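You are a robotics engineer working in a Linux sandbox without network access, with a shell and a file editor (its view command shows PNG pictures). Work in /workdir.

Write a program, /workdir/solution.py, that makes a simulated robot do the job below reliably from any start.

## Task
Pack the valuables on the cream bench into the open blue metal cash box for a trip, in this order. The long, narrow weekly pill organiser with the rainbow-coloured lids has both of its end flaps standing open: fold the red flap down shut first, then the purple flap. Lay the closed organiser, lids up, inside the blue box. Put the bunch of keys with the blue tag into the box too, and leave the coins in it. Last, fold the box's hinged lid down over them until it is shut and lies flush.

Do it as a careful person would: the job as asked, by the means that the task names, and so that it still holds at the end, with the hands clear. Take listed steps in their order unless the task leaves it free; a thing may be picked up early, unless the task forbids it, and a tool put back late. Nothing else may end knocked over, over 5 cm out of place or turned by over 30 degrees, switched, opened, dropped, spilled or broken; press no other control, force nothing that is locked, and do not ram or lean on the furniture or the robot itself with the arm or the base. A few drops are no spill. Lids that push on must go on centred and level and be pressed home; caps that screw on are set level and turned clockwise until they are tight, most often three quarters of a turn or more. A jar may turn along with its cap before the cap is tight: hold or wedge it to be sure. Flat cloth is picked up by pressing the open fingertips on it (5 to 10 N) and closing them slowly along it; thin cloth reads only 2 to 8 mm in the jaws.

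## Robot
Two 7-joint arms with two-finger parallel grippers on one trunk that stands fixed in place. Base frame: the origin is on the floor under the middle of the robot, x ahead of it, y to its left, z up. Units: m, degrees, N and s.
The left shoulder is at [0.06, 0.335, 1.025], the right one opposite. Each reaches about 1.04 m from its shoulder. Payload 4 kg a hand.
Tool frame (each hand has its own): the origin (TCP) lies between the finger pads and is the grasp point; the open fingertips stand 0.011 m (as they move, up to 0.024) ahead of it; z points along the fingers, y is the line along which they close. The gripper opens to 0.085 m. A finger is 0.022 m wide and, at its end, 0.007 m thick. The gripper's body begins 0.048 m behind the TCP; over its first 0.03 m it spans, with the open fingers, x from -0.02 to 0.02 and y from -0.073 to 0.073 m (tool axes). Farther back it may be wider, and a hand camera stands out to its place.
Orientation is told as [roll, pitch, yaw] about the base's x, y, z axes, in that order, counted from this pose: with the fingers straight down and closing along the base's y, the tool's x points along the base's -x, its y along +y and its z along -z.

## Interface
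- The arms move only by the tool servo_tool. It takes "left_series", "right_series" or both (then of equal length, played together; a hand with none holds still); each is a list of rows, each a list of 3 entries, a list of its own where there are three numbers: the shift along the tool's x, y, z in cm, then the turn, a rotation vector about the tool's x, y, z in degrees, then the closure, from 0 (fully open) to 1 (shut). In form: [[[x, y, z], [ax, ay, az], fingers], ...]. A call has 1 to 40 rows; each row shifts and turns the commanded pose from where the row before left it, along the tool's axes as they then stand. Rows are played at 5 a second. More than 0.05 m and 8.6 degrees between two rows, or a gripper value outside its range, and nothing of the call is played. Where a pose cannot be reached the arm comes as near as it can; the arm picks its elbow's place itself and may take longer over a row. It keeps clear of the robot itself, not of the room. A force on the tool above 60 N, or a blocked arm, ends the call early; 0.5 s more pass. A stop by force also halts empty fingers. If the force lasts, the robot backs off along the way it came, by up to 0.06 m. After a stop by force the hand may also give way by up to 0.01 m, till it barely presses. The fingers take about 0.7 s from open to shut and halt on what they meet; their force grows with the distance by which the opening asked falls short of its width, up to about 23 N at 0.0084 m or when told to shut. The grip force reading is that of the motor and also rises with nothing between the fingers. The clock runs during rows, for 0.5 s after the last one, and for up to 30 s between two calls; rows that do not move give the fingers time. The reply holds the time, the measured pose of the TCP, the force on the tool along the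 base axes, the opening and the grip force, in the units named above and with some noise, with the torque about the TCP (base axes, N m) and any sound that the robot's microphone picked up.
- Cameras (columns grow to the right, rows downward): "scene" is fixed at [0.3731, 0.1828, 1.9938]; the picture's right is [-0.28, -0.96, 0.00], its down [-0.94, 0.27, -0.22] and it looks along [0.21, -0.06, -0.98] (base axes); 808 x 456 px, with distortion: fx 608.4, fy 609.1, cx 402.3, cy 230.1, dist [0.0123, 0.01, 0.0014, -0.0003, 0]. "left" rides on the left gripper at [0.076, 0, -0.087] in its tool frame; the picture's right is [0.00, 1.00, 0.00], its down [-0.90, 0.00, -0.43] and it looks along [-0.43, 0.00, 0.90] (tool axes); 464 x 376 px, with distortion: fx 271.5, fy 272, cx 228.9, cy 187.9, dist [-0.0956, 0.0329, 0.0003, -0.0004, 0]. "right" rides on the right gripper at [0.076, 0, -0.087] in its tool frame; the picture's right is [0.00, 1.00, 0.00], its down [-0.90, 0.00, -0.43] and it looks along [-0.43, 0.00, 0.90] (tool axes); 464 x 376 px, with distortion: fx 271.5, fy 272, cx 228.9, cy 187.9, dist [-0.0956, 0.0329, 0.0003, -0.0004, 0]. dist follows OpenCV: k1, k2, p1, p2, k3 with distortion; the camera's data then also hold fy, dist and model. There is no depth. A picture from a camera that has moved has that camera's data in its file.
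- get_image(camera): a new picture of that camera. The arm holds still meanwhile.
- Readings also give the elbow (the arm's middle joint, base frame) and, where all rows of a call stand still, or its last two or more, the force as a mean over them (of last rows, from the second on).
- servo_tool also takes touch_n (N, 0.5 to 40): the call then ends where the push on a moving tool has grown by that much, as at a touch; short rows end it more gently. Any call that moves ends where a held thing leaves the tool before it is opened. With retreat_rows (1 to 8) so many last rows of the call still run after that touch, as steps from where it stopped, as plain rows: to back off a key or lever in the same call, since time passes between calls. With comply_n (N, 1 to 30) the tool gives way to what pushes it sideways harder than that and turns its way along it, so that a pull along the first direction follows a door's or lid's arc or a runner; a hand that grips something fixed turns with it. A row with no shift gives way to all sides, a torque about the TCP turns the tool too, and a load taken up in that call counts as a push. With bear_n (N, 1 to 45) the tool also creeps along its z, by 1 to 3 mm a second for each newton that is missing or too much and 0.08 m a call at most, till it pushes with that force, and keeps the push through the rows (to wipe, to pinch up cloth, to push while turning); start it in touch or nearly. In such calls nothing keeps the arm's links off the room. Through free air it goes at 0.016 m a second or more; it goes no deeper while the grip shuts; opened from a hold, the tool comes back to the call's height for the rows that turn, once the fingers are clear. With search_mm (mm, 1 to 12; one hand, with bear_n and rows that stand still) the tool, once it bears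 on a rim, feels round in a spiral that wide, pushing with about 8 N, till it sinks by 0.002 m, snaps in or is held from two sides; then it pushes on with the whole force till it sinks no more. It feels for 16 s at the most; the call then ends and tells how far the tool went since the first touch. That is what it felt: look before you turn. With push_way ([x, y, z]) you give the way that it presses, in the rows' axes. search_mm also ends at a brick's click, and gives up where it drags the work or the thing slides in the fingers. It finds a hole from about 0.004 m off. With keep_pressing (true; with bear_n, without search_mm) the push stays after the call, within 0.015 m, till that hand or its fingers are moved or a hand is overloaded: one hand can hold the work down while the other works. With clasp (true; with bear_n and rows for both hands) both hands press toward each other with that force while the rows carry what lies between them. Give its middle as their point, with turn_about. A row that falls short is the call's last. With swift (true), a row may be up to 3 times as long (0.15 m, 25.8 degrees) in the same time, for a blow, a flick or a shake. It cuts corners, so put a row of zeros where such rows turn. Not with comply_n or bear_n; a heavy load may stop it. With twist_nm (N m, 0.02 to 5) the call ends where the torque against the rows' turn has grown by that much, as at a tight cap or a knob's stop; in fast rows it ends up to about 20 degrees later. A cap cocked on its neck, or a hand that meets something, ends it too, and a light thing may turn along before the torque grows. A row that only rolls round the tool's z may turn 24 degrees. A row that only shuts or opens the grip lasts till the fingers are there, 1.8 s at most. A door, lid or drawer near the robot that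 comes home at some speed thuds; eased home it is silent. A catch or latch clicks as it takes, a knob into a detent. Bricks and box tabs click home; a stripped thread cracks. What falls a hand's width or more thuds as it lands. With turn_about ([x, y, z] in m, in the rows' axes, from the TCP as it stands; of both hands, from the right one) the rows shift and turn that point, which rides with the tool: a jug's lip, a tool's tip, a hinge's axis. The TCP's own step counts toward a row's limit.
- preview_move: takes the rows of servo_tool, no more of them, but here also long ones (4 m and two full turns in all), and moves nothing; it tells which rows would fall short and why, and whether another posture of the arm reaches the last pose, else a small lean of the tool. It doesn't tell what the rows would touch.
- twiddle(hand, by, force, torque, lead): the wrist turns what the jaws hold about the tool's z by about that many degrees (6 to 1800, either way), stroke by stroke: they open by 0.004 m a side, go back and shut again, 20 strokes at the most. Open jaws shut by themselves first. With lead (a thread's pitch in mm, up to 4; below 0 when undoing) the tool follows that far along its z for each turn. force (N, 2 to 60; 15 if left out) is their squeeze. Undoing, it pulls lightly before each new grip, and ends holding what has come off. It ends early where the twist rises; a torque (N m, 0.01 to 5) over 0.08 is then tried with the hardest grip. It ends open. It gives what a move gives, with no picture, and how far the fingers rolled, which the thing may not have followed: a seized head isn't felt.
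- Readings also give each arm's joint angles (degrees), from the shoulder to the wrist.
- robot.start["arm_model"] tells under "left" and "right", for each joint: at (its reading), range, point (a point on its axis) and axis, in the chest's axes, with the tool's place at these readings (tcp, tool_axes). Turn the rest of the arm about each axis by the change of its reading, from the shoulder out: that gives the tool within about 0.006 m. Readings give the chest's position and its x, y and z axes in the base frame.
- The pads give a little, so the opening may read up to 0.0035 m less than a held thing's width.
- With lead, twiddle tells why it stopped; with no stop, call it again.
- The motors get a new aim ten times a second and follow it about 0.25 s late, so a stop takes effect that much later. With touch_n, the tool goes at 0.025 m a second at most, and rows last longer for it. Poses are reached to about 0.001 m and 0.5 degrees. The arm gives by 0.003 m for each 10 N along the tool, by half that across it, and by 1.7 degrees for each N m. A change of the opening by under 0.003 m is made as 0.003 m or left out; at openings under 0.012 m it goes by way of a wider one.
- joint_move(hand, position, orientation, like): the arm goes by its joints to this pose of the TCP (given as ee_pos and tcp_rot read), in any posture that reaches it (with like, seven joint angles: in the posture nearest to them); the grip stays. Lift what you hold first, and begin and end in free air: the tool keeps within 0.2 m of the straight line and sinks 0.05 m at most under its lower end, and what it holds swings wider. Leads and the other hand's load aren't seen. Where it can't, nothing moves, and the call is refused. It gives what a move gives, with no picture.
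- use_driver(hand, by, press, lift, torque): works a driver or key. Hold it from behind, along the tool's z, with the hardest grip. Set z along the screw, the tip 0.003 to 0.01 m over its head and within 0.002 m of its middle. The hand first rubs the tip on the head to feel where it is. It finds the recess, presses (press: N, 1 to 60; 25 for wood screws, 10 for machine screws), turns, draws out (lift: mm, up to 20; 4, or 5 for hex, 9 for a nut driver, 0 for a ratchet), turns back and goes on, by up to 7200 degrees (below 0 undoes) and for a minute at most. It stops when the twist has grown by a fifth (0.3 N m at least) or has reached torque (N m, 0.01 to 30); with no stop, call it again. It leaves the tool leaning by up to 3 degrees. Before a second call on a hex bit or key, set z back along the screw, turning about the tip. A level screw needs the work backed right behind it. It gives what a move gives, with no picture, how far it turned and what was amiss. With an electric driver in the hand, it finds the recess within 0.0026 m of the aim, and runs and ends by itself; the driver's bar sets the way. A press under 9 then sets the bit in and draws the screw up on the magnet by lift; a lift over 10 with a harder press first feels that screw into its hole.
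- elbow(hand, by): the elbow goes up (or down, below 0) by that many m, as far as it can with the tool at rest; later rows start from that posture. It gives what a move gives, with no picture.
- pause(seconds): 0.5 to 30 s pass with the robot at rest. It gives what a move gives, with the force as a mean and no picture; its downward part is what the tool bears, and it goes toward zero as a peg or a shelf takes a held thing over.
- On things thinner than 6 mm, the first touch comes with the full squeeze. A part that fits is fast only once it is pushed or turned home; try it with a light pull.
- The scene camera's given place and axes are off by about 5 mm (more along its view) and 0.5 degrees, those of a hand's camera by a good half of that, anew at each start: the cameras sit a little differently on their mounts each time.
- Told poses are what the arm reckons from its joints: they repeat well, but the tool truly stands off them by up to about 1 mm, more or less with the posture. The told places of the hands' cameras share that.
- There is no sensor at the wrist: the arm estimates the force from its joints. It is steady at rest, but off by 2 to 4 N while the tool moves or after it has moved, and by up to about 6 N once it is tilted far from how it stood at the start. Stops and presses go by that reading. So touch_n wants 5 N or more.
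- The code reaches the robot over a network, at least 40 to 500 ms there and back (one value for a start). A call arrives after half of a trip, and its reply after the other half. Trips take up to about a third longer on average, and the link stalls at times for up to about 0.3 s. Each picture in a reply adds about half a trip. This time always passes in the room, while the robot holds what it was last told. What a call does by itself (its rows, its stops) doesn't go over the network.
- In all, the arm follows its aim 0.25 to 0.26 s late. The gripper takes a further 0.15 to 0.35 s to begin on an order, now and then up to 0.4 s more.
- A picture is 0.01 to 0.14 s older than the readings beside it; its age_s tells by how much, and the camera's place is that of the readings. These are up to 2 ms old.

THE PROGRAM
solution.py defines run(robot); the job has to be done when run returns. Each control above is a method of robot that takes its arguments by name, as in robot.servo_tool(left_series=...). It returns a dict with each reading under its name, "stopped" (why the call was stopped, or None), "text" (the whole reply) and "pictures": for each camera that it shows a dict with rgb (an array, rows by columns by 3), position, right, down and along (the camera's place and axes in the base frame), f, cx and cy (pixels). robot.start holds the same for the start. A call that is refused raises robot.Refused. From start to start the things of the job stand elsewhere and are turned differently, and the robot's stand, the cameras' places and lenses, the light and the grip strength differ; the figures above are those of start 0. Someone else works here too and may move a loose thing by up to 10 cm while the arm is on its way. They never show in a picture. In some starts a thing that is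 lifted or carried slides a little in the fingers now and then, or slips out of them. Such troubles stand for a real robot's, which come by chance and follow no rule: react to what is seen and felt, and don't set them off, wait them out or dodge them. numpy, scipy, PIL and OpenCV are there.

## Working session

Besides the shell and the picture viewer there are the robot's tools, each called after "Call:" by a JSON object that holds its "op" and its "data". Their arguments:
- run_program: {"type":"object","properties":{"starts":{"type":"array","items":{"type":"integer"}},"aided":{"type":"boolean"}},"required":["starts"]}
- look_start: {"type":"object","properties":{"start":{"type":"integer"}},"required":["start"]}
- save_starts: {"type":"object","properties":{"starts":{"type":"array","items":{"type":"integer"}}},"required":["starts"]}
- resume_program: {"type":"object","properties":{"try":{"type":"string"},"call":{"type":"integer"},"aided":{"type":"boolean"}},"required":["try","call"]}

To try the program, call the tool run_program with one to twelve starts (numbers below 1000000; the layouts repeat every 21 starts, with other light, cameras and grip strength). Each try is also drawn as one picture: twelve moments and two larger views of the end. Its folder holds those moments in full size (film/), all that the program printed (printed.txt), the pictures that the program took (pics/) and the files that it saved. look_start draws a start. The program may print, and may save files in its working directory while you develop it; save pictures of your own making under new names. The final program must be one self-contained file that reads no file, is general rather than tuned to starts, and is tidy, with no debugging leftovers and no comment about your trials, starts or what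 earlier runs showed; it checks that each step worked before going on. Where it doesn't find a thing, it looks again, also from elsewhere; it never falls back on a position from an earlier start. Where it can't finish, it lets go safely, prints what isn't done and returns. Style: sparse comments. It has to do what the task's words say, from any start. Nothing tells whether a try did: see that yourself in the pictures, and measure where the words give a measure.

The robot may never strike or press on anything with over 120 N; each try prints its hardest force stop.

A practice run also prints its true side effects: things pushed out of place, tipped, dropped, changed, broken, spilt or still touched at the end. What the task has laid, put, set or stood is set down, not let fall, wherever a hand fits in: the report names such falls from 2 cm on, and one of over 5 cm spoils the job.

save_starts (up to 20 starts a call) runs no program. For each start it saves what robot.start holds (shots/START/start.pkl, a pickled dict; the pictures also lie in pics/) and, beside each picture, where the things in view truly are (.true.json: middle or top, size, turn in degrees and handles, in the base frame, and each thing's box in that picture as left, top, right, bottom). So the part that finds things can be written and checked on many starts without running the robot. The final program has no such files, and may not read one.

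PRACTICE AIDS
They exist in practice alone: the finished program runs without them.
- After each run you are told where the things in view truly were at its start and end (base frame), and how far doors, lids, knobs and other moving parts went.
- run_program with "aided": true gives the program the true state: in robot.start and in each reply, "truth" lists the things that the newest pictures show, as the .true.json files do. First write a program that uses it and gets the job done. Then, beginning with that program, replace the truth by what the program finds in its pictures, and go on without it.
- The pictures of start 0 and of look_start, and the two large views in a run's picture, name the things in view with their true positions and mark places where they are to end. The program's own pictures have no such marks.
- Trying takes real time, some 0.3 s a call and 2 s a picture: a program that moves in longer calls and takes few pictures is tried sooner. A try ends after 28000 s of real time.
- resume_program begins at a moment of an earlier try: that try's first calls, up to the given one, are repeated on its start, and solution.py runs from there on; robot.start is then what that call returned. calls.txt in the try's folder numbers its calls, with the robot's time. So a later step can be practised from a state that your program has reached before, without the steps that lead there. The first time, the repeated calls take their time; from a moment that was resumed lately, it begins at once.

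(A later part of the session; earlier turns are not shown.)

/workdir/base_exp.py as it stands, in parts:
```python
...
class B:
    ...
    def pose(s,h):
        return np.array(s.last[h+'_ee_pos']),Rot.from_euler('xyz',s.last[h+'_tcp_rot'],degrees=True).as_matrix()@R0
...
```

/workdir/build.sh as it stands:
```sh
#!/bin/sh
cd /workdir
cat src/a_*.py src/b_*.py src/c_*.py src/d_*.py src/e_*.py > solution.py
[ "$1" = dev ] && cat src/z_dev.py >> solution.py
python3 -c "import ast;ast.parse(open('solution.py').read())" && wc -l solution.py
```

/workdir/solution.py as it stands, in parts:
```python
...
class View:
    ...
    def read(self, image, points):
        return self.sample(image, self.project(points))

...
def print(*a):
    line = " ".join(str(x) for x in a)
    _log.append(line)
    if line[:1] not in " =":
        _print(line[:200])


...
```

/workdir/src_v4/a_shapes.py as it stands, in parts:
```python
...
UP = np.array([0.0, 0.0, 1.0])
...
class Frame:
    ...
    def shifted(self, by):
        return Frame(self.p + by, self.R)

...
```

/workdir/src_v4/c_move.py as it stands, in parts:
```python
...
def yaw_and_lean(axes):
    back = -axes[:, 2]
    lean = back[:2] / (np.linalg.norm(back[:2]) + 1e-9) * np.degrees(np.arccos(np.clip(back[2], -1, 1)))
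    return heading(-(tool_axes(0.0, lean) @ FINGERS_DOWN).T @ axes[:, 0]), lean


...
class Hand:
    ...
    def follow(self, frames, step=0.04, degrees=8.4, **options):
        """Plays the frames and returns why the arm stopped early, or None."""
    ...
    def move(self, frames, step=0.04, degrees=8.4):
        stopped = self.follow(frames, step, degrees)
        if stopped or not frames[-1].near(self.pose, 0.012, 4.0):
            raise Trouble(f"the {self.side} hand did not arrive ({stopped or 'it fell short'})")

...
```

```bash
cd /workdir && grep -l thud runs/0[23]*/log.txt | head; grep -h thud runs/0[23]*/log.txt | sed -E 's/ j \[[^]]*\]//' | cut -c1-160 | head; for d in runs/034*; do grep -A12 "== shut_lid" $d/log.txt | grep -m1 tn25 | sed -E 's/ j \[[^]]*\]//' | cut -c1-120; done; ./build.sh; python3 -m pyflakes solution.py 2>&1 | head; awk 'length>120' solution.py | wc -l; grep -n "#" solution.py
```

```text
runs/026_start103/log.txt
  [65] t152 r n33 tn- [0.713, -0.409, 1.052] F [1.7, 0.6, -0.2] w 0.0 stopped in row 14 (right hand): the held thing left the tool thud
  [104] t255 r n27 tn- [0.715, -0.286, 1.081] F [1.0, -0.9, 0.1] w 0.0 stopped in row 15 (right hand): the held thing left the tool thud
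  [106] t270 r n34 tn25 [0.597, -0.035, 1.028] F [1.5, 0.7, 0.3] w 0.0  click
  [96] t271 r n30 tn25 [0.634, -0.194, 1.033] F [-0.2, 1.4, -0.8] w 0.0  click
  [95] t252 l n34 tn25 [0.558, -0.03, 1.031] F [-2.6, -0.9, -0.1] w 0.0  click
  [128] t356 r n34 tn25 [0.696, -0.257, 1.031] F [1.8, -0.1, -1.0] w 0.0  click
  [96] t244 r n34 tn25 [0.563, -0.152, 1.028] F [-0.6, 0.1, -0.7] w 0.0  click
  [81] t232 l n34 tn25 [0.598, 0.054, 1.03] F [-0.8, 1.9, 0.1] w 0.0  click
  [80] t215 r n34 tn25 [0.751, -0.118, 1.033] F [1.8, 1.2, -2.9] w 0.0  click
  [97] t276 r n34 tn25 [0.587, -0.001, 1.029] F [-1.8, -0.2, -0.2] w 0.0  click
  [105] t258 r n34 tn25 [0.656, -0.184, 1.032] F [-0.4, 0.1, 0.1] w 0.0  click
  [81] t208 l n30 tn25 [0.635, 0.017, 1.033] F [1.5, 1.0, 0.9] w 0.0  click
  [101] t256 r n34 tn25 [0.694, -0.05, 1.031] F [-1.2, -0.1, 3.0] w 0.0  click
  [79] t203 r n34 tn25 [0.687, -0.186, 1.035] F [0.6, -0.9, 0.4] w 0.0  click
1489 solution.py
python3.13: No module named pyflakes
0
20:# Organiser frame: origin under its middle, x from the red to the purple end, hinges at +y.
27:# Box frame: origin under its middle, x along its long side, hinge at +y.
36:# Keys frame: origin under their middle, x from the ring to the blades.
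44:# Hue, its spread and the least saturation.
```

```bash
cd /workdir && python3 - <<'EOF'
import ast,re
src=open('solution.py').read(); t=ast.parse(src)
names=set()
for n in ast.walk(t):
    if isinstance(n,(ast.FunctionDef,ast.ClassDef)): names.add(n.name)
for n in t.body:
    if isinstance(n,ast.Assign):
        for x in ast.walk(n.targets[0]):
            if isinstance(x,ast.Name): names.add(x.id)
    if isinstance(n,(ast.Import,ast.ImportFrom)):
        names|={a.asname or a.name for a in n.names}
print('unused:',[n for n in names if len(re.findall(r'\b'+n+r'\b',src))<2])
print([w for w in ('truth','open(','imwrite','pickle','sleep','debug','aided') if w in src])
EOF
cp solution.py final_v1.py; rm -rf src_v5; cp -r src src_v5; md5sum solution.py
```

```text
unused: ['tilt', 'BOX_FLOOR', '__call__', '__matmul__']
[]
fd3946aa860512a6a4852e54cf457acb  solution.py
```

Call:
{"op": "run_program", "data": {"starts": [200,201,202,203,204,205,206,207,208,209,210,211], "aided": false}}

```text
start 200: the program ran to its end; ended at 255 s after 110 calls; force stops 0; side effects: none; picture: runs/035_start200/film.png
truly, at the start (base frame, m): monday lid of the pill box middle [0.54, 0.14, 0.858], turned to 110.0 degrees (shut 0.0, open 110.0); sunday lid of the pill box middle [0.522, 0.317, 0.858], turned to 110.0 degrees (shut 0.0, open 110.0); weekly pill box middle [0.558, 0.231, 0.821], turned 96.0 degrees; cash box top [0.624, -0.067, 0.814], turned -46.0 degrees; bunch of keys middle [0.605, -0.578, 0.813], turned 89.0 degrees; cash box lid middle [0.717, 0.024, 0.944], turned to 105.0 degrees (shut 0.0, open 105.0); wednesday lid of the pill box middle [0.565, 0.202, 0.834], turned to -0.0 degrees (shut 0.0, open 110.0); tuesday lid of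 the pill box middle [0.568, 0.172, 0.834], turned to -0.0 degrees (shut 0.0, open 110.0); thursday lid of the pill box middle [0.562, 0.231, 0.834], turned to -0.0 degrees (shut 0.0, open 110.0); friday lid of the pill box middle [0.559, 0.261, 0.834], turned to -0.0 degrees (shut 0.0, open 110.0); saturday lid of the pill box middle [0.556, 0.29, 0.834], turned to -0.0 degrees (shut 0.0, open 110.0); coin middle [0.614, -0.035, 0.815], turned -136.0 degrees; coin middle [0.592, -0.056, 0.815], turned -136.0 degrees
truly, at the end (base frame, m): monday lid of the pill box middle [0.676, -0.143, 0.84], turned to -0.0 degrees (shut 0.0, open 110.0); sunday lid of the pill box middle [0.552, -0.015, 0.84], turned to -0.0 degrees (shut 0.0, open 110.0); weekly pill box middle [0.611, -0.082, 0.827], turned 134.0 degrees; cash box top [0.624, -0.067, 0.814], turned -46.0 degrees; cash box lid middle [0.622, -0.069, 0.886], turned to -0.0 degrees (shut 0.0, open 105.0)
truly, parts that move: monday lid of the pill box turns from 0 (shut) to 110 (open) degrees: 110 at the start, -0 to 110 on the way, -0 at the end; sunday lid of the pill box turns from 0 (shut) to 110 (open) degrees: 110 at the start, -0 to 110 on the way, -0 at the end; cash box lid turns from 0 (shut) to 105 (open) degrees: 105 at the start, -0 to 105 on the way, -0 at the end; wednesday lid of the pill box turns from 0 (shut) to 110 (open) degrees: -0 at the start, -0 to -0 on the way, -0 at the end; tuesday lid of the pill box turns from 0 (shut) to 110 (open) degrees: -0 at the start, -0 to -0 on the way, -0 at the end; thursday lid of the pill box turns from 0 (shut) to 110 (open) degrees: -0 at the start, -0 to -0 on the way, -0 at the end; friday lid of the pill box turns from 0 (shut) to 110 (open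) degrees: -0 at the start, -0 to -0 on the way, -0 at the end; saturday lid of the pill box turns from 0 (shut) to 110 (open) degrees: -0 at the start, -0 to -0 on the way, -0 at the end
While putting the keys into the box: it slipped from the fingers.
The box is packed and shut.

start 201: the program ran to its end; ended at 236 s after 89 calls; force stops 0; side effects: none; picture: runs/035_start201/film.png
truly, at the start (base frame, m): monday lid of the pill box middle [0.614, 0.229, 0.858], turned to 110.0 degrees (shut 0.0, open 110.0); sunday lid of the pill box middle [0.765, 0.134, 0.858], turned to 110.0 degrees (shut 0.0, open 110.0); weekly pill box middle [0.675, 0.159, 0.821], turned -32.0 degrees; cash box top [0.654, -0.113, 0.814], turned -95.0 degrees; bunch of keys middle [0.656, -0.427, 0.813], turned -152.0 degrees; cash box lid middle [0.784, -0.124, 0.944], turned to 105.0 degrees (shut 0.0, open 105.0); coin middle [0.636, -0.142, 0.815], turned 175.0 degrees; coin middle [0.639, -0.112, 0.815], turned 175.0 degrees; cash box middle [0.654, -0.113, 0.836], turned -95.0 degrees; coin middle [0.642, -0.082, 0.815], turned 175.0 degrees; coin middle [0.666, -0.144, 0.815], turned 175.0 degrees; coin middle [0.669, -0.114, 0.815], turned 175.0 degrees; coin middle [0.672, -0.085, 0.815], turned 175.0 degrees
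truly, at the end (base frame, m): monday lid of the pill box middle [0.643, -0.023, 0.84], turned to -0.0 degrees (shut 0.0, open 110.0); sunday lid of the pill box middle [0.628, -0.2, 0.84], turned to -0.0 degrees (shut 0.0, open 110.0); weekly pill box middle [0.639, -0.112, 0.827], turned -95.0 degrees; cash box top [0.654, -0.113, 0.814], turned -95.0 degrees; cash box lid middle [0.652, -0.113, 0.886], turned to -0.0 degrees (shut 0.0, open 105.0)
truly, parts that move: monday lid of the pill box turns from 0 (shut) to 110 (open) degrees: 110 at the start, -0 to 110 on the way, -0 at the end; sunday lid of the pill box turns from 0 (shut) to 110 (open) degrees: 110 at the start, -0 to 110 on the way, -0 at the end; cash box lid turns from 0 (shut) to 105 (open) degrees: 105 at the start, -0 to 105 on the way, -0 at the end; thursday lid of the pill box turns from 0 (shut) to 110 (open) degrees: -0 at the start, -0 to -0 on the way, -0 at the end; wednesday lid of the pill box turns from 0 (shut) to 110 (open) degrees: -0 at the start, -0 to -0 on the way, -0 at the end; friday lid of the pill box turns from 0 (shut) to 110 (open) degrees: -0 at the start, -0 to -0 on the way, -0 at the end; tuesday lid of the pill box turns from 0 (shut) to 110 (open) degrees: -0 at the start, -0 to -0 on the way, -0 at the end; saturday lid of the pill box turns from 0 (shut) to 110 (open) degrees: -0 at the start, -0 to -0 on the way, -0 at the end
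The box is packed and shut.

start 202: the program ran to its end; ended at 257 s after 109 calls; force stops 0; side effects: none; picture: runs/035_start202/film.png
truly, at the start (base frame, m): monday lid of the pill box middle [0.576, 0.319, 0.858], turned to 110.0 degrees (shut 0.0, open 110.0); sunday lid of the pill box middle [0.694, 0.186, 0.858], turned to 110.0 degrees (shut 0.0, open 110.0); weekly pill box middle [0.615, 0.235, 0.821], turned -48.0 degrees; cash box top [0.631, -0.064, 0.814], turned -98.0 degrees; bunch of keys middle [0.656, -0.422, 0.813], turned 41.0 degrees; cash box lid middle [0.76, -0.082, 0.944], turned to 105.0 degrees (shut 0.0, open 105.0); coin middle [0.612, -0.092, 0.815], turned 172.0 degrees; cash box middle [0.631, -0.064, 0.836], turned -98.0 degrees; coin middle [0.616, -0.062, 0.815], turned 172.0 degrees; coin middle [0.642, -0.096, 0.815], turned 172.0 degrees; coin middle [0.62, -0.032, 0.815], turned 172.0 degrees; coin middle [0.646, -0.066, 0.815], turned 172.0 degrees; coin middle [0.65, -0.036, 0.815], turned 172.0 degrees; tuesday lid of the pill box middle [0.572, 0.277, 0.834], turned to -0.0 degrees (shut 0.0, open 110.0); wednesday lid of the pill box middle [0.592, 0.254, 0.834], turned to -0.0 degrees (shut 0.0, open 110.0); thursday lid of the pill box middle [0.612, 0.232, 0.834], turned to -0.0 degrees (shut 0.0, open 110.0)
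truly, at the end (base frame, m): monday lid of the pill box middle [0.627, 0.027, 0.84], turned to -0.0 degrees (shut 0.0, open 110.0); sunday lid of the pill box middle [0.603, -0.15, 0.84], turned to -0.0 degrees (shut 0.0, open 110.0); weekly pill box middle [0.619, -0.062, 0.827], turned -98.0 degrees; cash box top [0.631, -0.064, 0.814], turned -98.0 degrees; cash box lid middle [0.629, -0.064, 0.886], turned to -0.0 degrees (shut 0.0, open 105.0)
truly, parts that move: monday lid of the pill box turns from 0 (shut) to 110 (open) degrees: 110 at the start, -0 to 110 on the way, -0 at the end; sunday lid of the pill box turns from 0 (shut) to 110 (open) degrees: 110 at the start, -0 to 110 on the way, -0 at the end; cash box lid turns from 0 (shut) to 105 (open) degrees: 105 at the start, -0 to 105 on the way, -0 at the end; tuesday lid of the pill box turns from 0 (shut) to 110 (open) degrees: -0 at the start, -0 to -0 on the way, -0 at the end; wednesday lid of the pill box turns from 0 (shut) to 110 (open) degrees: -0 at the start, -0 to -0 on the way, -0 at the end; thursday lid of the pill box turns from 0 (shut) to 110 (open) degrees: -0 at the start, -0 to -0 on the way, -0 at the end; saturday lid of the pill box turns from 0 (shut) to 110 (open) degrees: -0 at the start, -0 to -0 on the way, -0 at the end; friday lid of the pill box turns from 0 (shut) to 110 (open) degrees: -0 at the start, -0 to -0 on the way, -0 at the end
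While putting the keys into the box: the fingers did not close on it.
The box is packed and shut.

start 203: the program ran to its end; ended at 239 s after 93 calls; force stops 1, the hardest at 60 N; side effects: none; picture: runs/035_start203/film.png
truly, at the start (base frame, m): monday lid of the pill box middle [0.758, 0.198, 0.858], turned to 110.0 degrees (shut 0.0, open 110.0); sunday lid of the pill box middle [0.623, 0.081, 0.858], turned to 110.0 degrees (shut 0.0, open 110.0); weekly pill box middle [0.673, 0.16, 0.821], turned -139.0 degrees; cash box top [0.614, -0.118, 0.814], turned -84.0 degrees; bunch of keys middle [0.672, -0.536, 0.813], turned 107.0 degrees; cash box lid middle [0.743, -0.105, 0.944], turned to 105.0 degrees (shut 0.0, open 105.0); coin middle [0.596, -0.09, 0.815], turned -174.0 degrees; coin middle [0.599, -0.12, 0.815], turned -174.0 degrees; cash box middle [0.614, -0.118, 0.836], turned -84.0 degrees; coin middle [0.602, -0.149, 0.815], turned -174.0 degrees; coin middle [0.626, -0.087, 0.815], turned -174.0 degrees; coin middle [0.629, -0.117, 0.815], turned -174.0 degrees
truly, at the end (base frame, m): monday lid of the pill box middle [0.604, -0.207, 0.84], turned to -0.0 degrees (shut 0.0, open 110.0); sunday lid of the pill box middle [0.589, -0.03, 0.84], turned to -0.0 degrees (shut 0.0, open 110.0); weekly pill box middle [0.593, -0.119, 0.827], turned 95.0 degrees; cash box top [0.614, -0.118, 0.814], turned -84.0 degrees; cash box lid middle [0.612, -0.118, 0.886], turned to -0.0 degrees (shut 0.0, open 105.0)
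truly, parts that move: monday lid of the pill box turns from 0 (shut) to 110 (open) degrees: 110 at the start, -0 to 110 on the way, -0 at the end; sunday lid of the pill box turns from 0 (shut) to 110 (open) degrees: 110 at the start, -0 to 110 on the way, -0 at the end; cash box lid turns from 0 (shut) to 105 (open) degrees: 105 at the start, -0 to 105 on the way, -0 at the end; friday lid of the pill box turns from 0 (shut) to 110 (open) degrees: -0 at the start, -0 to -0 on the way, -0 at the end; saturday lid of the pill box turns from 0 (shut) to 110 (open) degrees: -0 at the start, -0 to -0 on the way, -0 at the end; thursday lid of the pill box turns from 0 (shut) to 110 (open) degrees: -0 at the start, -0 to -0 on the way, -0 at the end; wednesday lid of the pill box turns from 0 (shut) to 110 (open) degrees: -0 at the start, -0 to -0 on the way, -0 at the end; tuesday lid of the pill box turns from 0 (shut) to 110 (open) degrees: -0 at the start, -0 to -0 on the way, -0 at the end
The box is packed and shut.

start 204: the program ran to its end; ended at 228 s after 92 calls; force stops 0; side effects: none; picture: runs/035_start204/film.png
truly, at the start (base frame, m): monday lid of the pill box middle [0.504, 0.308, 0.858], turned to 110.0 degrees (shut 0.0, open 110.0); sunday lid of the pill box middle [0.628, 0.437, 0.858], turned to 110.0 degrees (shut 0.0, open 110.0); weekly pill box middle [0.585, 0.354, 0.821], turned 46.0 degrees; cash box top [0.634, -0.023, 0.814], turned -15.0 degrees; bunch of keys middle [0.574, -0.234, 0.813], turned 56.0 degrees; cash box lid middle [0.668, 0.102, 0.944], turned to 105.0 degrees (shut 0.0, open 105.0); coin middle [0.601, -0.03, 0.815], turned -105.0 degrees; coin middle [0.609, -0.001, 0.815],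 turned -105.0 degrees; cash box middle [0.634, -0.023, 0.836], turned -15.0 degrees; coin middle [0.63, -0.038, 0.815], turned -105.0 degrees; coin middle [0.638, -0.009, 0.815], turned -105.0 degrees; coin middle [0.659, -0.045, 0.815], turned -105.0 degrees; coin middle [0.667, -0.016, 0.815], turned -105.0 degrees
truly, at the end (base frame, m): monday lid of the pill box middle [0.719, -0.063, 0.84], turned to -0.0 degrees (shut 0.0, open 110.0); sunday lid of the pill box middle [0.547, -0.017, 0.84], turned to -0.0 degrees (shut 0.0, open 110.0); weekly pill box middle [0.632, -0.044, 0.827], turned 165.0 degrees; cash box top [0.634, -0.023, 0.814], turned -15.0 degrees; cash box lid middle [0.633, -0.025, 0.886], turned to -0.0 degrees (shut 0.0, open 105.0)
truly, parts that move: monday lid of the pill box turns from 0 (shut) to 110 (open) degrees: 110 at the start, -0 to 110 on the way, -0 at the end; sunday lid of the pill box turns from 0 (shut) to 110 (open) degrees: 110 at the start, -0 to 110 on the way, -0 at the end; cash box lid turns from 0 (shut) to 105 (open) degrees: 105 at the start, -0 to 105 on the way, -0 at the end; tuesday lid of the pill box turns from 0 (shut) to 110 (open) degrees: -0 at the start, -0 to -0 on the way, -0 at the end; wednesday lid of the pill box turns from 0 (shut) to 110 (open) degrees: -0 at the start, -0 to -0 on the way, -0 at the end; thursday lid of the pill box turns from 0 (shut) to 110 (open) degrees: -0 at the start, -0 to -0 on the way, -0 at the end; friday lid of the pill box turns from 0 (shut) to 110 (open) degrees: -0 at the start, -0 to -0 on the way, -0 at the end; saturday lid of the pill box turns from 0 (shut) to 110 (open) degrees: -0 at the start, -0 to -0 on the way, -0 at the end
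The box is packed and shut.

start 205: the program ran to its end; ended at 280 s after 116 calls; force stops 0; side effects: none; picture: runs/035_start205/film.png
truly, at the start (base frame, m): monday lid of the pill box middle [0.646, 0.28, 0.858], turned to 110.0 degrees (shut 0.0, open 110.0); sunday lid of the pill box middle [0.542, 0.425, 0.858], turned to 110.0 degrees (shut 0.0, open 110.0); weekly pill box middle [0.616, 0.368, 0.821], turned 126.0 degrees; cash box top [0.633, 0.024, 0.814], turned 0.0 degrees; bunch of keys middle [0.749, -0.327, 0.813], turned -117.0 degrees; cash box lid middle [0.634, 0.154, 0.944], turned to 105.0 degrees (shut 0.0, open 105.0); coin middle [0.603, 0.009, 0.815], turned -90.0 degrees; coin middle [0.603, 0.039, 0.815], turned -90.0 degrees; cash box middle [0.633, 0.024, 0.836], turned 0.0 degrees; coin middle [0.633, 0.009, 0.815], turned -90.0 degrees; coin middle [0.633, 0.039, 0.815], turned -90.0 degrees; coin middle [0.663, 0.009, 0.815], turned -90.0 degrees; coin middle [0.663, 0.039, 0.815], turned -90.0 degrees
truly, at the end (base frame, m): monday lid of the pill box middle [0.724, 0.008, 0.84], turned to -0.0 degrees (shut 0.0, open 110.0); sunday lid of the pill box middle [0.545, 0.009, 0.84], turned to -0.0 degrees (shut 0.0, open 110.0); weekly pill box middle [0.634, 0.004, 0.827], turned 180.0 degrees; cash box top [0.633, 0.024, 0.814], turned 0.0 degrees; cash box lid middle [0.633, 0.022, 0.886], turned to -0.0 degrees (shut 0.0, open 105.0)
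truly, parts that move: monday lid of the pill box turns from 0 (shut) to 110 (open) degrees: 110 at the start, -0 to 110 on the way, -0 at the end; sunday lid of the pill box turns from 0 (shut) to 110 (open) degrees: 110 at the start, -0 to 110 on the way, -0 at the end; cash box lid turns from 0 (shut) to 105 (open) degrees: 105 at the start, -0 to 105 on the way, -0 at the end; saturday lid of the pill box turns from 0 (shut) to 110 (open) degrees: -0 at the start, -0 to -0 on the way, -0 at the end; friday lid of the pill box turns from 0 (shut) to 110 (open) degrees: -0 at the start, -0 to -0 on the way, -0 at the end; thursday lid of the pill box turns from 0 (shut) to 110 (open) degrees: -0 at the start, -0 to -0 on the way, -0 at the end; wednesday lid of the pill box turns from 0 (shut) to 110 (open) degrees: -0 at the start, -0 to -0 on the way, -0 at the end; tuesday lid of the pill box turns from 0 (shut) to 110 (open) degrees: -0 at the start, -0 to -0 on the way, -0 at the end
The box is packed and shut.

start 206: the program ran to its end; ended at 196 s after 87 calls; force stops 0; side effects: none; picture: runs/035_start206/film.png
truly, at the start (base frame, m): monday lid of the pill box middle [0.525, 0.412, 0.858], turned to 110.0 degrees (shut 0.0, open 110.0); sunday lid of the pill box middle [0.7, 0.444, 0.858], turned to 110.0 degrees (shut 0.0, open 110.0); weekly pill box middle [0.617, 0.402, 0.821], turned 10.0 degrees; cash box top [0.65, 0.028, 0.814], turned 77.0 degrees; bunch of keys middle [0.714, -0.248, 0.813], turned -73.0 degrees; cash box lid middle [0.523, 0.056, 0.944], turned to 105.0 degrees (shut 0.0, open 105.0); tuesday lid of the pill box middle [0.559, 0.387, 0.834], turned to -0.0 degrees (shut 0.0, open 110.0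); wednesday lid of the pill box middle [0.589, 0.393, 0.834], turned to -0.0 degrees (shut 0.0, open 110.0); thursday lid of the pill box middle [0.618, 0.398, 0.834], turned to -0.0 degrees (shut 0.0, open 110.0); coin middle [0.629, 0.002, 0.815], turned -13.0 degrees; friday lid of the pill box middle [0.647, 0.403, 0.834], turned to -0.0 degrees (shut 0.0, open 110.0); cash box middle [0.65, 0.028, 0.836], turned 77.0 degrees; coin middle [0.635, 0.031, 0.815], turned -13.0 degrees; coin middle [0.658, -0.005, 0.815], turned -13.0 degrees; coin middle [0.642, 0.06, 0.815], turned -13.0 degrees; coin middle [0.665, 0.025, 0.815], turned -13.0 degrees
truly, at the end (base frame, m): monday lid of the pill box middle [0.649, -0.064, 0.84], turned to -0.0 degrees (shut 0.0, open 110.0); sunday lid of the pill box middle [0.689, 0.11, 0.84], turned to -0.0 degrees (shut 0.0, open 110.0); weekly pill box middle [0.665, 0.024, 0.827], turned 77.0 degrees; cash box top [0.65, 0.028, 0.814], turned 77.0 degrees; bunch of keys middle [0.603, -0.002, 0.817], turned -105.0 degrees; cash box lid middle [0.652, 0.027, 0.886], turned to -0.0 degrees (shut 0.0, open 105.0)
truly, parts that move: monday lid of the pill box turns from 0 (shut) to 110 (open) degrees: 110 at the start, -0 to 110 on the way, -0 at the end; sunday lid of the pill box turns from 0 (shut) to 110 (open) degrees: 110 at the start, -0 to 110 on the way, -0 at the end; cash box lid turns from 0 (shut) to 105 (open) degrees: 105 at the start, -0 to 105 on the way, -0 at the end; tuesday lid of the pill box turns from 0 (shut) to 110 (open) degrees: -0 at the start, -0 to -0 on the way, -0 at the end; wednesday lid of the pill box turns from 0 (shut) to 110 (open) degrees: -0 at the start, -0 to -0 on the way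, -0 at the end; thursday lid of the pill box turns from 0 (shut) to 110 (open) degrees: -0 at the start, -0 to -0 on the way, -0 at the end; friday lid of the pill box turns from 0 (shut) to 110 (open) degrees: -0 at the start, -0 to -0 on the way, -0 at the end; saturday lid of the pill box turns from 0 (shut) to 110 (open) degrees: -0 at the start, -0 to -0 on the way, -0 at the end
The box is packed and shut.

start 207: the program ran to its end; ended at 194 s after 89 calls; force stops 0; side effects: none; picture: runs/035_start207/film.png
truly, at the start (base frame, m): monday lid of the pill box middle [0.604, 0.454, 0.858], turned to 110.0 degrees (shut 0.0, open 110.0); sunday lid of the pill box middle [0.738, 0.336, 0.858], turned to 110.0 degrees (shut 0.0, open 110.0); weekly pill box middle [0.653, 0.375, 0.821], turned -41.0 degrees; cash box top [0.631, -0.018, 0.814], turned 118.0 degrees; bunch of keys middle [0.612, -0.262, 0.813], turned -70.0 degrees; cash box lid middle [0.517, -0.08, 0.944], turned to 105.0 degrees (shut 0.0, open 105.0); coin middle [0.604, 0.001, 0.815], turned 28.0 degrees; coin middle [0.618, -0.025, 0.815], turned 28.0 degrees; cash box middle [0.631, -0.018, 0.836], turned 118.0 degrees; coin middle [0.632, -0.052, 0.815], turned 28.0 degrees; coin middle [0.63, 0.015, 0.815], turned 28.0 degrees; coin middle [0.644, -0.011, 0.815], turned 28.0 degrees; coin middle [0.658, -0.037, 0.815], turned 28.0 degrees
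truly, at the end (base frame, m): monday lid of the pill box middle [0.603, 0.069, 0.84], turned to -0.0 degrees (shut 0.0, open 110.0); sunday lid of the pill box middle [0.69, -0.086, 0.84], turned to -0.0 degrees (shut 0.0, open 110.0); weekly pill box middle [0.65, -0.007, 0.827], turned -61.0 degrees; cash box top [0.631, -0.018, 0.814], turned 118.0 degrees; bunch of keys middle [0.592, -0.037, 0.817], turned -63.0 degrees; cash box lid middle [0.633, -0.017, 0.886], turned to -0.0 degrees (shut 0.0, open 105.0)
truly, parts that move: monday lid of the pill box turns from 0 (shut) to 110 (open) degrees: 110 at the start, -0 to 110 on the way, -0 at the end; sunday lid of the pill box turns from 0 (shut) to 110 (open) degrees: 110 at the start, -0 to 110 on the way, -0 at the end; cash box lid turns from 0 (shut) to 105 (open) degrees: 105 at the start, -0 to 105 on the way, -0 at the end; tuesday lid of the pill box turns from 0 (shut) to 110 (open) degrees: -0 at the start, -0 to -0 on the way, -0 at the end; wednesday lid of the pill box turns from 0 (shut) to 110 (open) degrees: -0 at the start, -0 to -0 on the way, -0 at the end; thursday lid of the pill box turns from 0 (shut) to 110 (open) degrees: -0 at the start, -0 to -0 on the way, -0 at the end; friday lid of the pill box turns from 0 (shut) to 110 (open) degrees: -0 at the start, -0 to -0 on the way, -0 at the end; saturday lid of the pill box turns from 0 (shut) to 110 (open) degrees: -0 at the start, -0 to -0 on the way, -0 at the end
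The box is packed and shut.

start 208: the program ran to its end; ended at 275 s after 115 calls; force stops 1, the hardest at 60 N; side effects: none; picture: runs/035_start208/film.png
truly, at the start (base frame, m): monday lid of the pill box middle [0.689, 0.263, 0.858], turned to 110.0 degrees (shut 0.0, open 110.0); sunday lid of the pill box middle [0.513, 0.292, 0.858], turned to 110.0 degrees (shut 0.0, open 110.0); weekly pill box middle [0.605, 0.304, 0.821], turned 171.0 degrees; cash box top [0.618, -0.116, 0.814], turned -112.0 degrees; bunch of keys middle [0.727, -0.519, 0.813], turned 34.0 degrees; cash box lid middle [0.739, -0.165, 0.944], turned to 105.0 degrees (shut 0.0, open 105.0); coin middle [0.593, -0.138, 0.815], turned 158.0 degrees; coin middle [0.604, -0.11, 0.815], turned 158.0 degrees; cash box middle [0.618, -0.116, 0.836], turned -112.0 degrees; coin middle [0.615, -0.083, 0.815], turned 158.0 degrees; coin middle [0.621, -0.149, 0.815], turned 158.0 degrees; coin middle [0.632, -0.122, 0.815], turned 158.0 degrees; coin middle [0.643, -0.094, 0.815], turned 158.0 degrees
truly, at the end (base frame, m): monday lid of the pill box middle [0.633, -0.026, 0.84], turned to -0.0 degrees (shut 0.0, open 110.0); sunday lid of the pill box middle [0.568, -0.191, 0.84], turned to -0.0 degrees (shut 0.0, open 110.0); weekly pill box middle [0.604, -0.11, 0.827], turned -111.0 degrees; cash box top [0.618, -0.116, 0.814], turned -112.0 degrees; cash box lid middle [0.616, -0.115, 0.886], turned to -0.0 degrees (shut 0.0, open 105.0)
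truly, parts that move: monday lid of the pill box turns from 0 (shut) to 110 (open) degrees: 110 at the start, -0 to 110 on the way, -0 at the end; sunday lid of the pill box turns from 0 (shut) to 110 (open) degrees: 110 at the start, -0 to 110 on the way, -0 at the end; cash box lid turns from 0 (shut) to 105 (open) degrees: 105 at the start, -0 to 105 on the way, -0 at the end; saturday lid of the pill box turns from 0 (shut) to 110 (open) degrees: -0 at the start, -0 to -0 on the way, -0 at the end; friday lid of the pill box turns from 0 (shut) to 110 (open) degrees: -0 at the start, -0 to -0 on the way, -0 at the end; thursday lid of the pill box turns from 0 (shut) to 110 (open) degrees: -0 at the start, -0 to -0 on the way, -0 at the end; wednesday lid of the pill box turns from 0 (shut) to 110 (open) degrees: -0 at the start, -0 to -0 on the way, -0 at the end; tuesday lid of the pill box turns from 0 (shut) to 110 (open) degrees: -0 at the start, -0 to -0 on the way, -0 at the end
While putting the keys into the box: the right hand was stopped (stopped in row 20 (right hand): the force on the tool passed its limit at 60 N (the readings are from after the stop); the commanded pose is now the measured one).
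The box is packed and shut.

start 209: the program ran to its end; ended at 230 s after 93 calls; force stops 0; side effects: none; picture: runs/035_start209/film.png
truly, at the start (base frame, m): monday lid of the pill box middle [0.661, 0.123, 0.858], turned to 110.0 degrees (shut 0.0, open 110.0); sunday lid of the pill box middle [0.543, 0.256, 0.858], turned to 110.0 degrees (shut 0.0, open 110.0); weekly pill box middle [0.622, 0.207, 0.821], turned 132.0 degrees; cash box top [0.635, -0.062, 0.814], turned 5.0 degrees; bunch of keys middle [0.656, -0.535, 0.813], turned -9.0 degrees; cash box lid middle [0.623, 0.067, 0.944], turned to 105.0 degrees (shut 0.0, open 105.0); saturday lid of the pill box middle [0.586, 0.254, 0.834], turned to -0.0 degrees (shut 0.0, open 110.0); friday lid of the pill box middle [0.605, 0.232, 0.834], turned to -0.0 degrees (shut 0.0, open 110.0); thursday lid of the pill box middle [0.625, 0.21, 0.834], turned to -0.0 degrees (shut 0.0, open 110.0); wednesday lid of the pill box middle [0.645, 0.187, 0.834], turned to -0.0 degrees (shut 0.0, open 110.0); tuesday lid of the pill box middle [0.665, 0.165, 0.834], turned to -0.0 degrees (shut 0.0, open 110.0); coin middle [0.607, -0.08, 0.815], turned -85.0 degrees; coin middle [0.604, -0.05, 0.815], turned -85.0 degrees; cash box middle [0.635, -0.062, 0.836], turned 5.0 degrees
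truly, at the end (base frame, m): monday lid of the pill box middle [0.724, -0.071, 0.84], turned to -0.0 degrees (shut 0.0, open 110.0); sunday lid of the pill box middle [0.546, -0.087, 0.84], turned to -0.0 degrees (shut 0.0, open 110.0); weekly pill box middle [0.635, -0.083, 0.827], turned -175.0 degrees; cash box top [0.635, -0.062, 0.814], turned 5.0 degrees; cash box lid middle [0.635, -0.064, 0.886], turned to -0.0 degrees (shut 0.0, open 105.0)
truly, parts that move: monday lid of the pill box turns from 0 (shut) to 110 (open) degrees: 110 at the start, -0 to 110 on the way, -0 at the end; sunday lid of the pill box turns from 0 (shut) to 110 (open) degrees: 110 at the start, -0 to 110 on the way, -0 at the end; cash box lid turns from 0 (shut) to 105 (open) degrees: 105 at the start, -0 to 105 on the way, -0 at the end; saturday lid of the pill box turns from 0 (shut) to 110 (open) degrees: -0 at the start, -0 to -0 on the way, -0 at the end; friday lid of the pill box turns from 0 (shut) to 110 (open) degrees: -0 at the start, -0 to -0 on the way, -0 at the end; thursday lid of the pill box turns from 0 (shut) to 110 (open) degrees: -0 at the start, -0 to -0 on the way, -0 at the end; wednesday lid of the pill box turns from 0 (shut) to 110 (open) degrees: -0 at the start, -0 to -0 on the way, -0 at the end; tuesday lid of the pill box turns from 0 (shut) to 110 (open) degrees: -0 at the start, -0 to -0 on the way, -0 at the end
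The box is packed and shut.

start 210: the program ran to its end; ended at 260 s after 110 calls; force stops 0; side effects: none; picture: runs/035_start210/film.png
truly, at the start (base frame, m): monday lid of the pill box middle [0.666, 0.511, 0.858], turned to 110.0 degrees (shut 0.0, open 110.0); sunday lid of the pill box middle [0.794, 0.387, 0.858], turned to 110.0 degrees (shut 0.0, open 110.0); weekly pill box middle [0.711, 0.43, 0.821], turned -44.0 degrees; cash box top [0.659, -0.256, 0.814], turned -91.0 degrees; bunch of keys middle [0.651, -0.506, 0.813], turned -156.0 degrees; cash box lid middle [0.789, -0.259, 0.944], turned to 105.0 degrees (shut 0.0, open 105.0); coin middle [0.645, -0.226, 0.815], turned 179.0 degrees; coin middle [0.644, -0.256, 0.815], turned 179.0 degrees; cash box middle [0.659, -0.256, 0.836], turned -91.0 degrees; coin middle [0.675, -0.226, 0.815], turned 179.0 degrees; coin middle [0.643, -0.286, 0.815], turned 179.0 degrees; coin middle [0.674, -0.256, 0.815], turned 179.0 degrees; coin middle [0.673, -0.286, 0.815], turned 179.0 degrees
truly, at the end (base frame, m): monday lid of the pill box middle [0.644, -0.163, 0.84], turned to -0.0 degrees (shut 0.0, open 110.0); sunday lid of the pill box middle [0.64, -0.341, 0.84], turned to -0.0 degrees (shut 0.0, open 110.0); weekly pill box middle [0.646, -0.252, 0.827], turned -91.0 degrees; cash box top [0.659, -0.256, 0.814], turned -91.0 degrees; bunch of keys middle [0.705, -0.216, 0.818], turned -100.0 degrees; cash box lid middle [0.657, -0.256, 0.886], turned to -0.0 degrees (shut 0.0, open 105.0); saturday lid of the pill box middle [0.641, -0.311, 0.84], turned to -0.0 degrees (shut 0.0, open 110.0); friday lid of the pill box middle [0.641, -0.281, 0.84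], turned to -0.0 degrees (shut 0.0, open 110.0)
truly, parts that move: monday lid of the pill box turns from 0 (shut) to 110 (open) degrees: 110 at the start, -0 to 110 on the way, -0 at the end; sunday lid of the pill box turns from 0 (shut) to 110 (open) degrees: 110 at the start, -0 to 110 on the way, -0 at the end; cash box lid turns from 0 (shut) to 105 (open) degrees: 105 at the start, -0 to 105 on the way, -0 at the end; tuesday lid of the pill box turns from 0 (shut) to 110 (open) degrees: -0 at the start, -0 to -0 on the way, -0 at the end; wednesday lid of the pill box turns from 0 (shut) to 110 (open) degrees: -0 at the start, -0 to -0 on the way, -0 at the end; scale needle turns from 0 (shut) to 360 (open) degrees: 0 at the start, 0 to 0 on the way, 0 at the end; thursday lid of the pill box turns from 0 (shut) to 110 (open) degrees: -0 at the start, -0 to -0 on the way, -0 at the end; friday lid of the pill box turns from 0 (shut) to 110 (open) degrees: -0 at the start, -0 to -0 on the way, -0 at the end
While putting the keys into the box: it slipped from the fingers.
The box is packed and shut.

start 211: the program ran to its end; ended at 200 s after 89 calls; force stops 0; side effects: none; picture: runs/035_start211/film.png
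truly, at the start (base frame, m): monday lid of the pill box middle [0.71, 0.348, 0.858], turned to 110.0 degrees (shut 0.0, open 110.0); sunday lid of the pill box middle [0.536, 0.308, 0.858], turned to 110.0 degrees (shut 0.0, open 110.0); weekly pill box middle [0.617, 0.354, 0.821], turned -167.0 degrees; cash box top [0.606, -0.145, 0.814], turned 99.0 degrees; bunch of keys middle [0.565, -0.437, 0.813], turned -50.0 degrees; cash box lid middle [0.478, -0.166, 0.944], turned to 105.0 degrees (shut 0.0, open 105.0); coin middle [0.586, -0.118, 0.815], turned 9.0 degrees; coin middle [0.591, -0.148, 0.815], turned 9.0 degrees; cash box middle [0.606, -0.145, 0.836], turned 99.0 degrees; coin middle [0.596, -0.177, 0.815], turned 9.0 degrees
truly, at the end (base frame, m): monday lid of the pill box middle [0.605, -0.055, 0.84], turned to -0.0 degrees (shut 0.0, open 110.0); sunday lid of the pill box middle [0.633, -0.231, 0.84], turned to -0.0 degrees (shut 0.0, open 110.0); weekly pill box middle [0.623, -0.143, 0.827], turned -81.0 degrees; cash box top [0.603, -0.146, 0.814], turned 99.0 degrees; cash box lid middle [0.605, -0.146, 0.886], turned to -0.0 degrees (shut 0.0, open 105.0)
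truly, parts that move: monday lid of the pill box turns from 0 (shut) to 110 (open) degrees: 110 at the start, -0 to 110 on the way, -0 at the end; sunday lid of the pill box turns from 0 (shut) to 110 (open) degrees: 110 at the start, -0 to 110 on the way, -0 at the end; cash box lid turns from 0 (shut) to 105 (open) degrees: 105 at the start, -0 to 105 on the way, -0 at the end; saturday lid of the pill box turns from 0 (shut) to 110 (open) degrees: -0 at the start, -0 to -0 on the way, -0 at the end; friday lid of the pill box turns from 0 (shut) to 110 (open) degrees: -0 at the start, -0 to -0 on the way, -0 at the end; thursday lid of the pill box turns from 0 (shut) to 110 (open) degrees: -0 at the start, -0 to -0 on the way, -0 at the end; wednesday lid of the pill box turns from 0 (shut) to 110 (open) degrees: -0 at the start, -0 to -0 on the way, -0 at the end; tuesday lid of the pill box turns from 0 (shut) to 110 (open) degrees: -0 at the start, -0 to -0 on the way, -0 at the end
The box is packed and shut.
```

```bash
cd /workdir; cat > mont.py <<'EOF'
import cv2, numpy as np, glob, sys, os
ims=[]
for d in sorted(glob.glob(f'runs/{sys.argv[1]}_start*')):
    f=sorted(glob.glob(d+'/pics/*_left.png')+glob.glob(d+'/pics/*_right.png'),key=os.path.basename)[-1]
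    im=cv2.imread(f); cv2.putText(im,d.split('start')[1]+' '+os.path.basename(f),(6,20),0,0.6,(255,255,255),2); ims.append(im)
while len(ims)%4: ims.append(np.zeros_like(ims[0]))
cv2.imwrite(f'v_mont_{sys.argv[1]}.png',np.vstack([np.hstack(ims[i:i+4]) for i in range(0,len(ims),4)]))
EOF
python3 mont.py 035; sed -n 55,115p runs/035_start208/calls.txt | tr '\n' ';'; ls runs/035_start208/pics/*.png | xargs -n1 basename | tr '\n' ' '
```

```text
55 118.6 s get_image;56 127.6 s servo_tool;57 129.3 s servo_tool;58 130.5 s servo_tool;59 133.9 s preview_move;60 140.9 s servo_tool;61 140.9 s get_image;62 145.7 s servo_tool;63 146.5 s servo_tool;64 157.2 s servo_tool;65 158.7 s servo_tool;66 161.1 s servo_tool;67 163.1 s servo_tool;68 164.6 s servo_tool;69 168.6 s servo_tool;70 168.7 s get_image;71 171.2 s preview_move;72 175.5 s servo_tool;73 175.5 s get_image;74 176.0 s preview_move;75 178.5 s servo_tool;76 178.6 s get_image;77 183.8 s servo_tool;78 183.9 s get_image;79 189.4 s preview_move;80 193.1 s servo_tool;81 193.2 s get_image;82 197.0 s preview_move;83 202.4 s servo_tool;84 202.4 s get_image;85 209.8 s servo_tool;86 211.7 s servo_tool;87 212.9 s servo_tool;88 215.7 s preview_move;89 222.9 s servo_tool;90 223.0 s get_image;91 227.6 s servo_tool;92 228.4 s servo_tool;93 229.8 s servo_tool;94 231.3 s servo_tool;95 231.6 s preview_move;96 233.9 s servo_tool;97 233.9 s get_image;98 239.9 s preview_move;99 244.7 s servo_tool;100 244.8 s get_image;101 247.9 s servo_tool;102 255.3 s servo_tool;103 256.0 s preview_move;104 258.0 s servo_tool;105 260.5 s servo_tool;106 261.8 s servo_tool;107 263.2 s servo_tool;108 264.6 s servo_tool;109 265.9 s servo_tool;110 267.3 s servo_tool;111 268.7 s servo_tool;112 269.6 s servo_tool;113 270.8 s servo_tool;114 274.7 s servo_tool;115 274.7 s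 get_image;000_left.png 000_right.png 000_scene.png 004_scene.png 008_right.png 013_left.png 017_left.png 031_left.png 044_left.png 051_scene.png 052_left.png 061_left.png 064_scene.png 068_right.png 072_right.png 080_scene.png 091_scene.png 094_right.png 098_right.png 100_scene.png 103_right.png 107_right.png 115_scene.png 122_right.png 126_scene.png 143_scene.png 
```

View /workdir/v_mont_035.png

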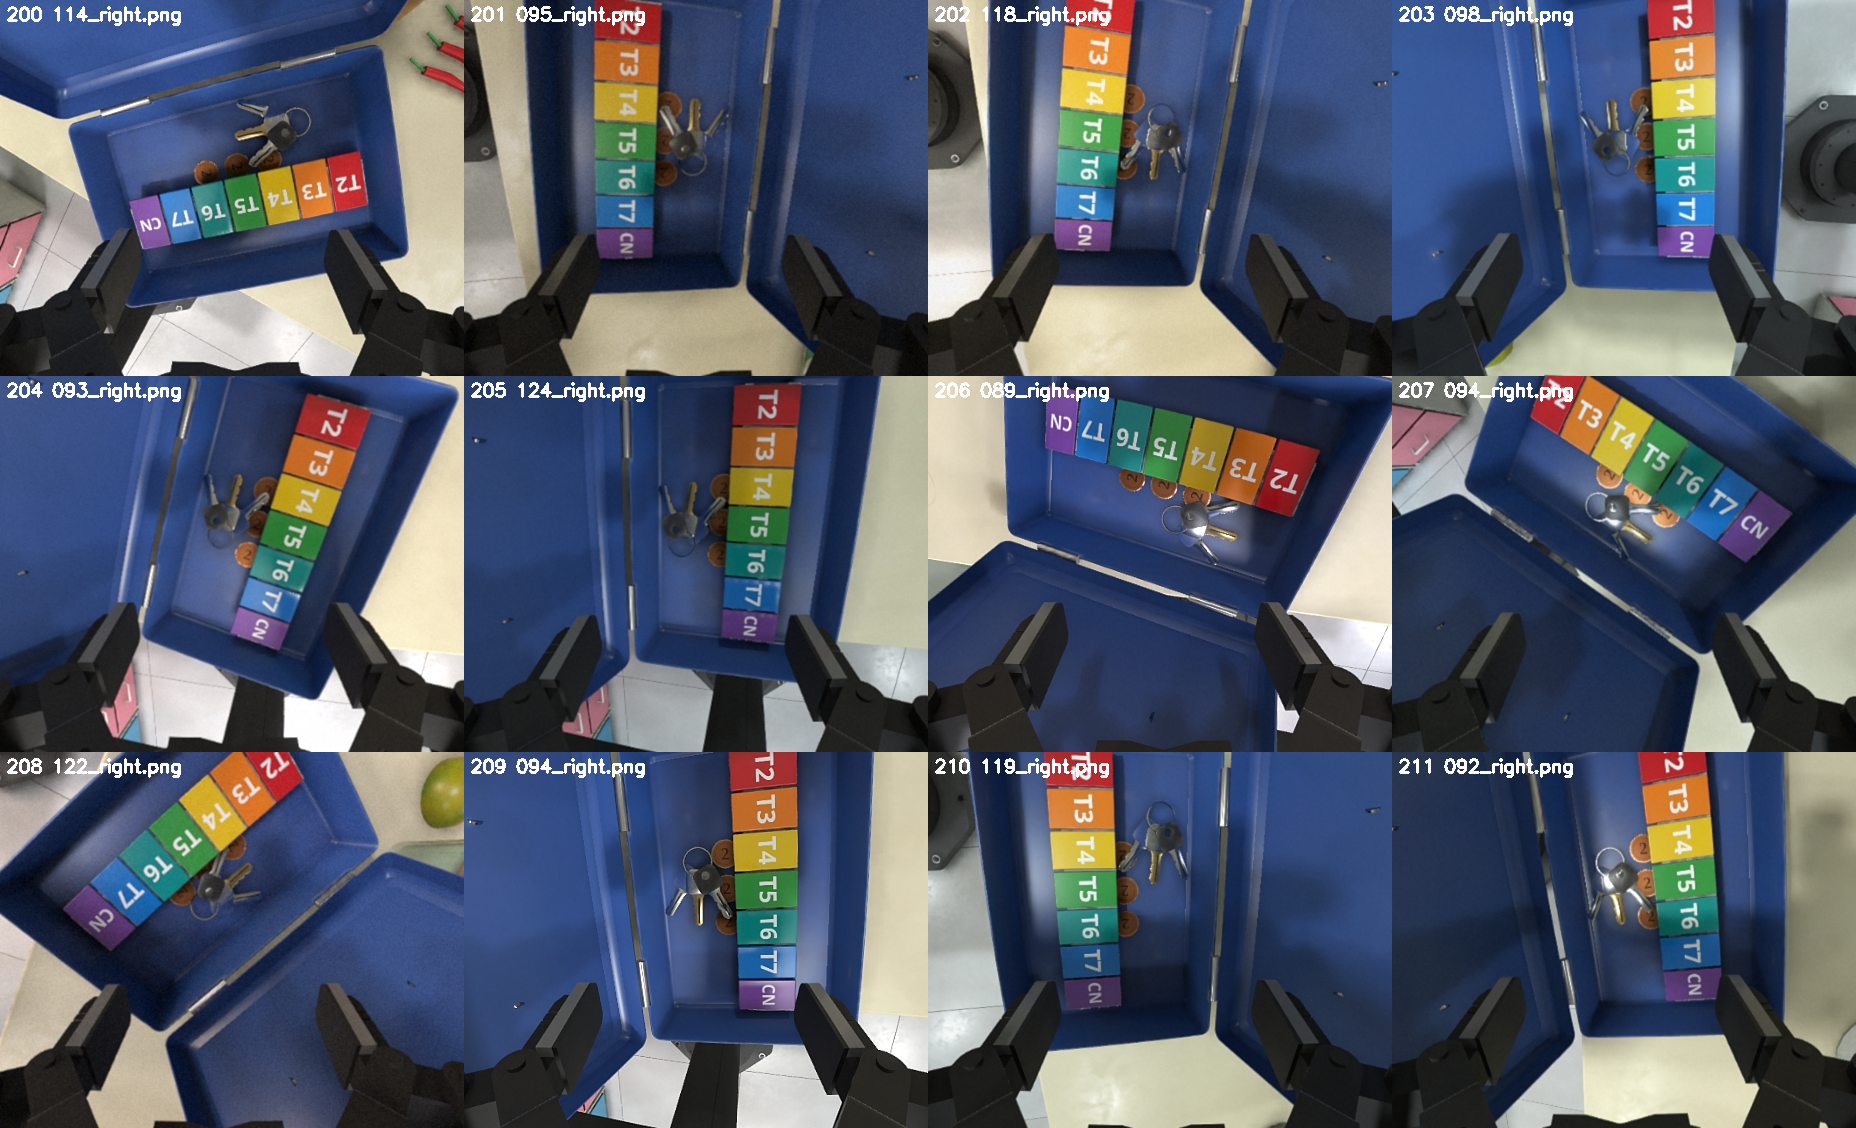

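```bash
cd /workdir && cat > x_set.py <<'EOF'


def run(robot):
    hand = Hand(robot, 'right') if 'right_ee_pos' in robot.start else None
    hand.opening = 0.0
    top = hand.aim
    print('start', top.p, yaw_and_lean(top.R), hand.width)
    for step in (0.004, 0.004, 0.002, 0.002, 0.004, 0.002):
        for dz in (0.0,):
            s1 = hand.follow([top.shifted(-0.052 * UP)], 0.005, 3.0, touch_n=5) if step < 0.004 else None
            s2 = hand.follow([top.shifted(-0.083 * UP)], step, 3.0, touch_n=5)
            rep = robot.get_image(camera='right')
            k = [t for t in rep['truth'] if 'keys' in t['name']]
            print(step, np.round(hand.pose.p, 4), hand.push, hand.width, (s1 or '')[:90], '|', (s2 or '')[:90], k and (k[0]['centre'], k[0].get('tilt'), k[0].get('foot_top_z')))
            hand.move([top], 0.02)
EOF
cat src/a_shapes.py src/b_see.py src/c_move.py src/d_plan.py x_set.py > solution.py
```

```text
(no output)
```

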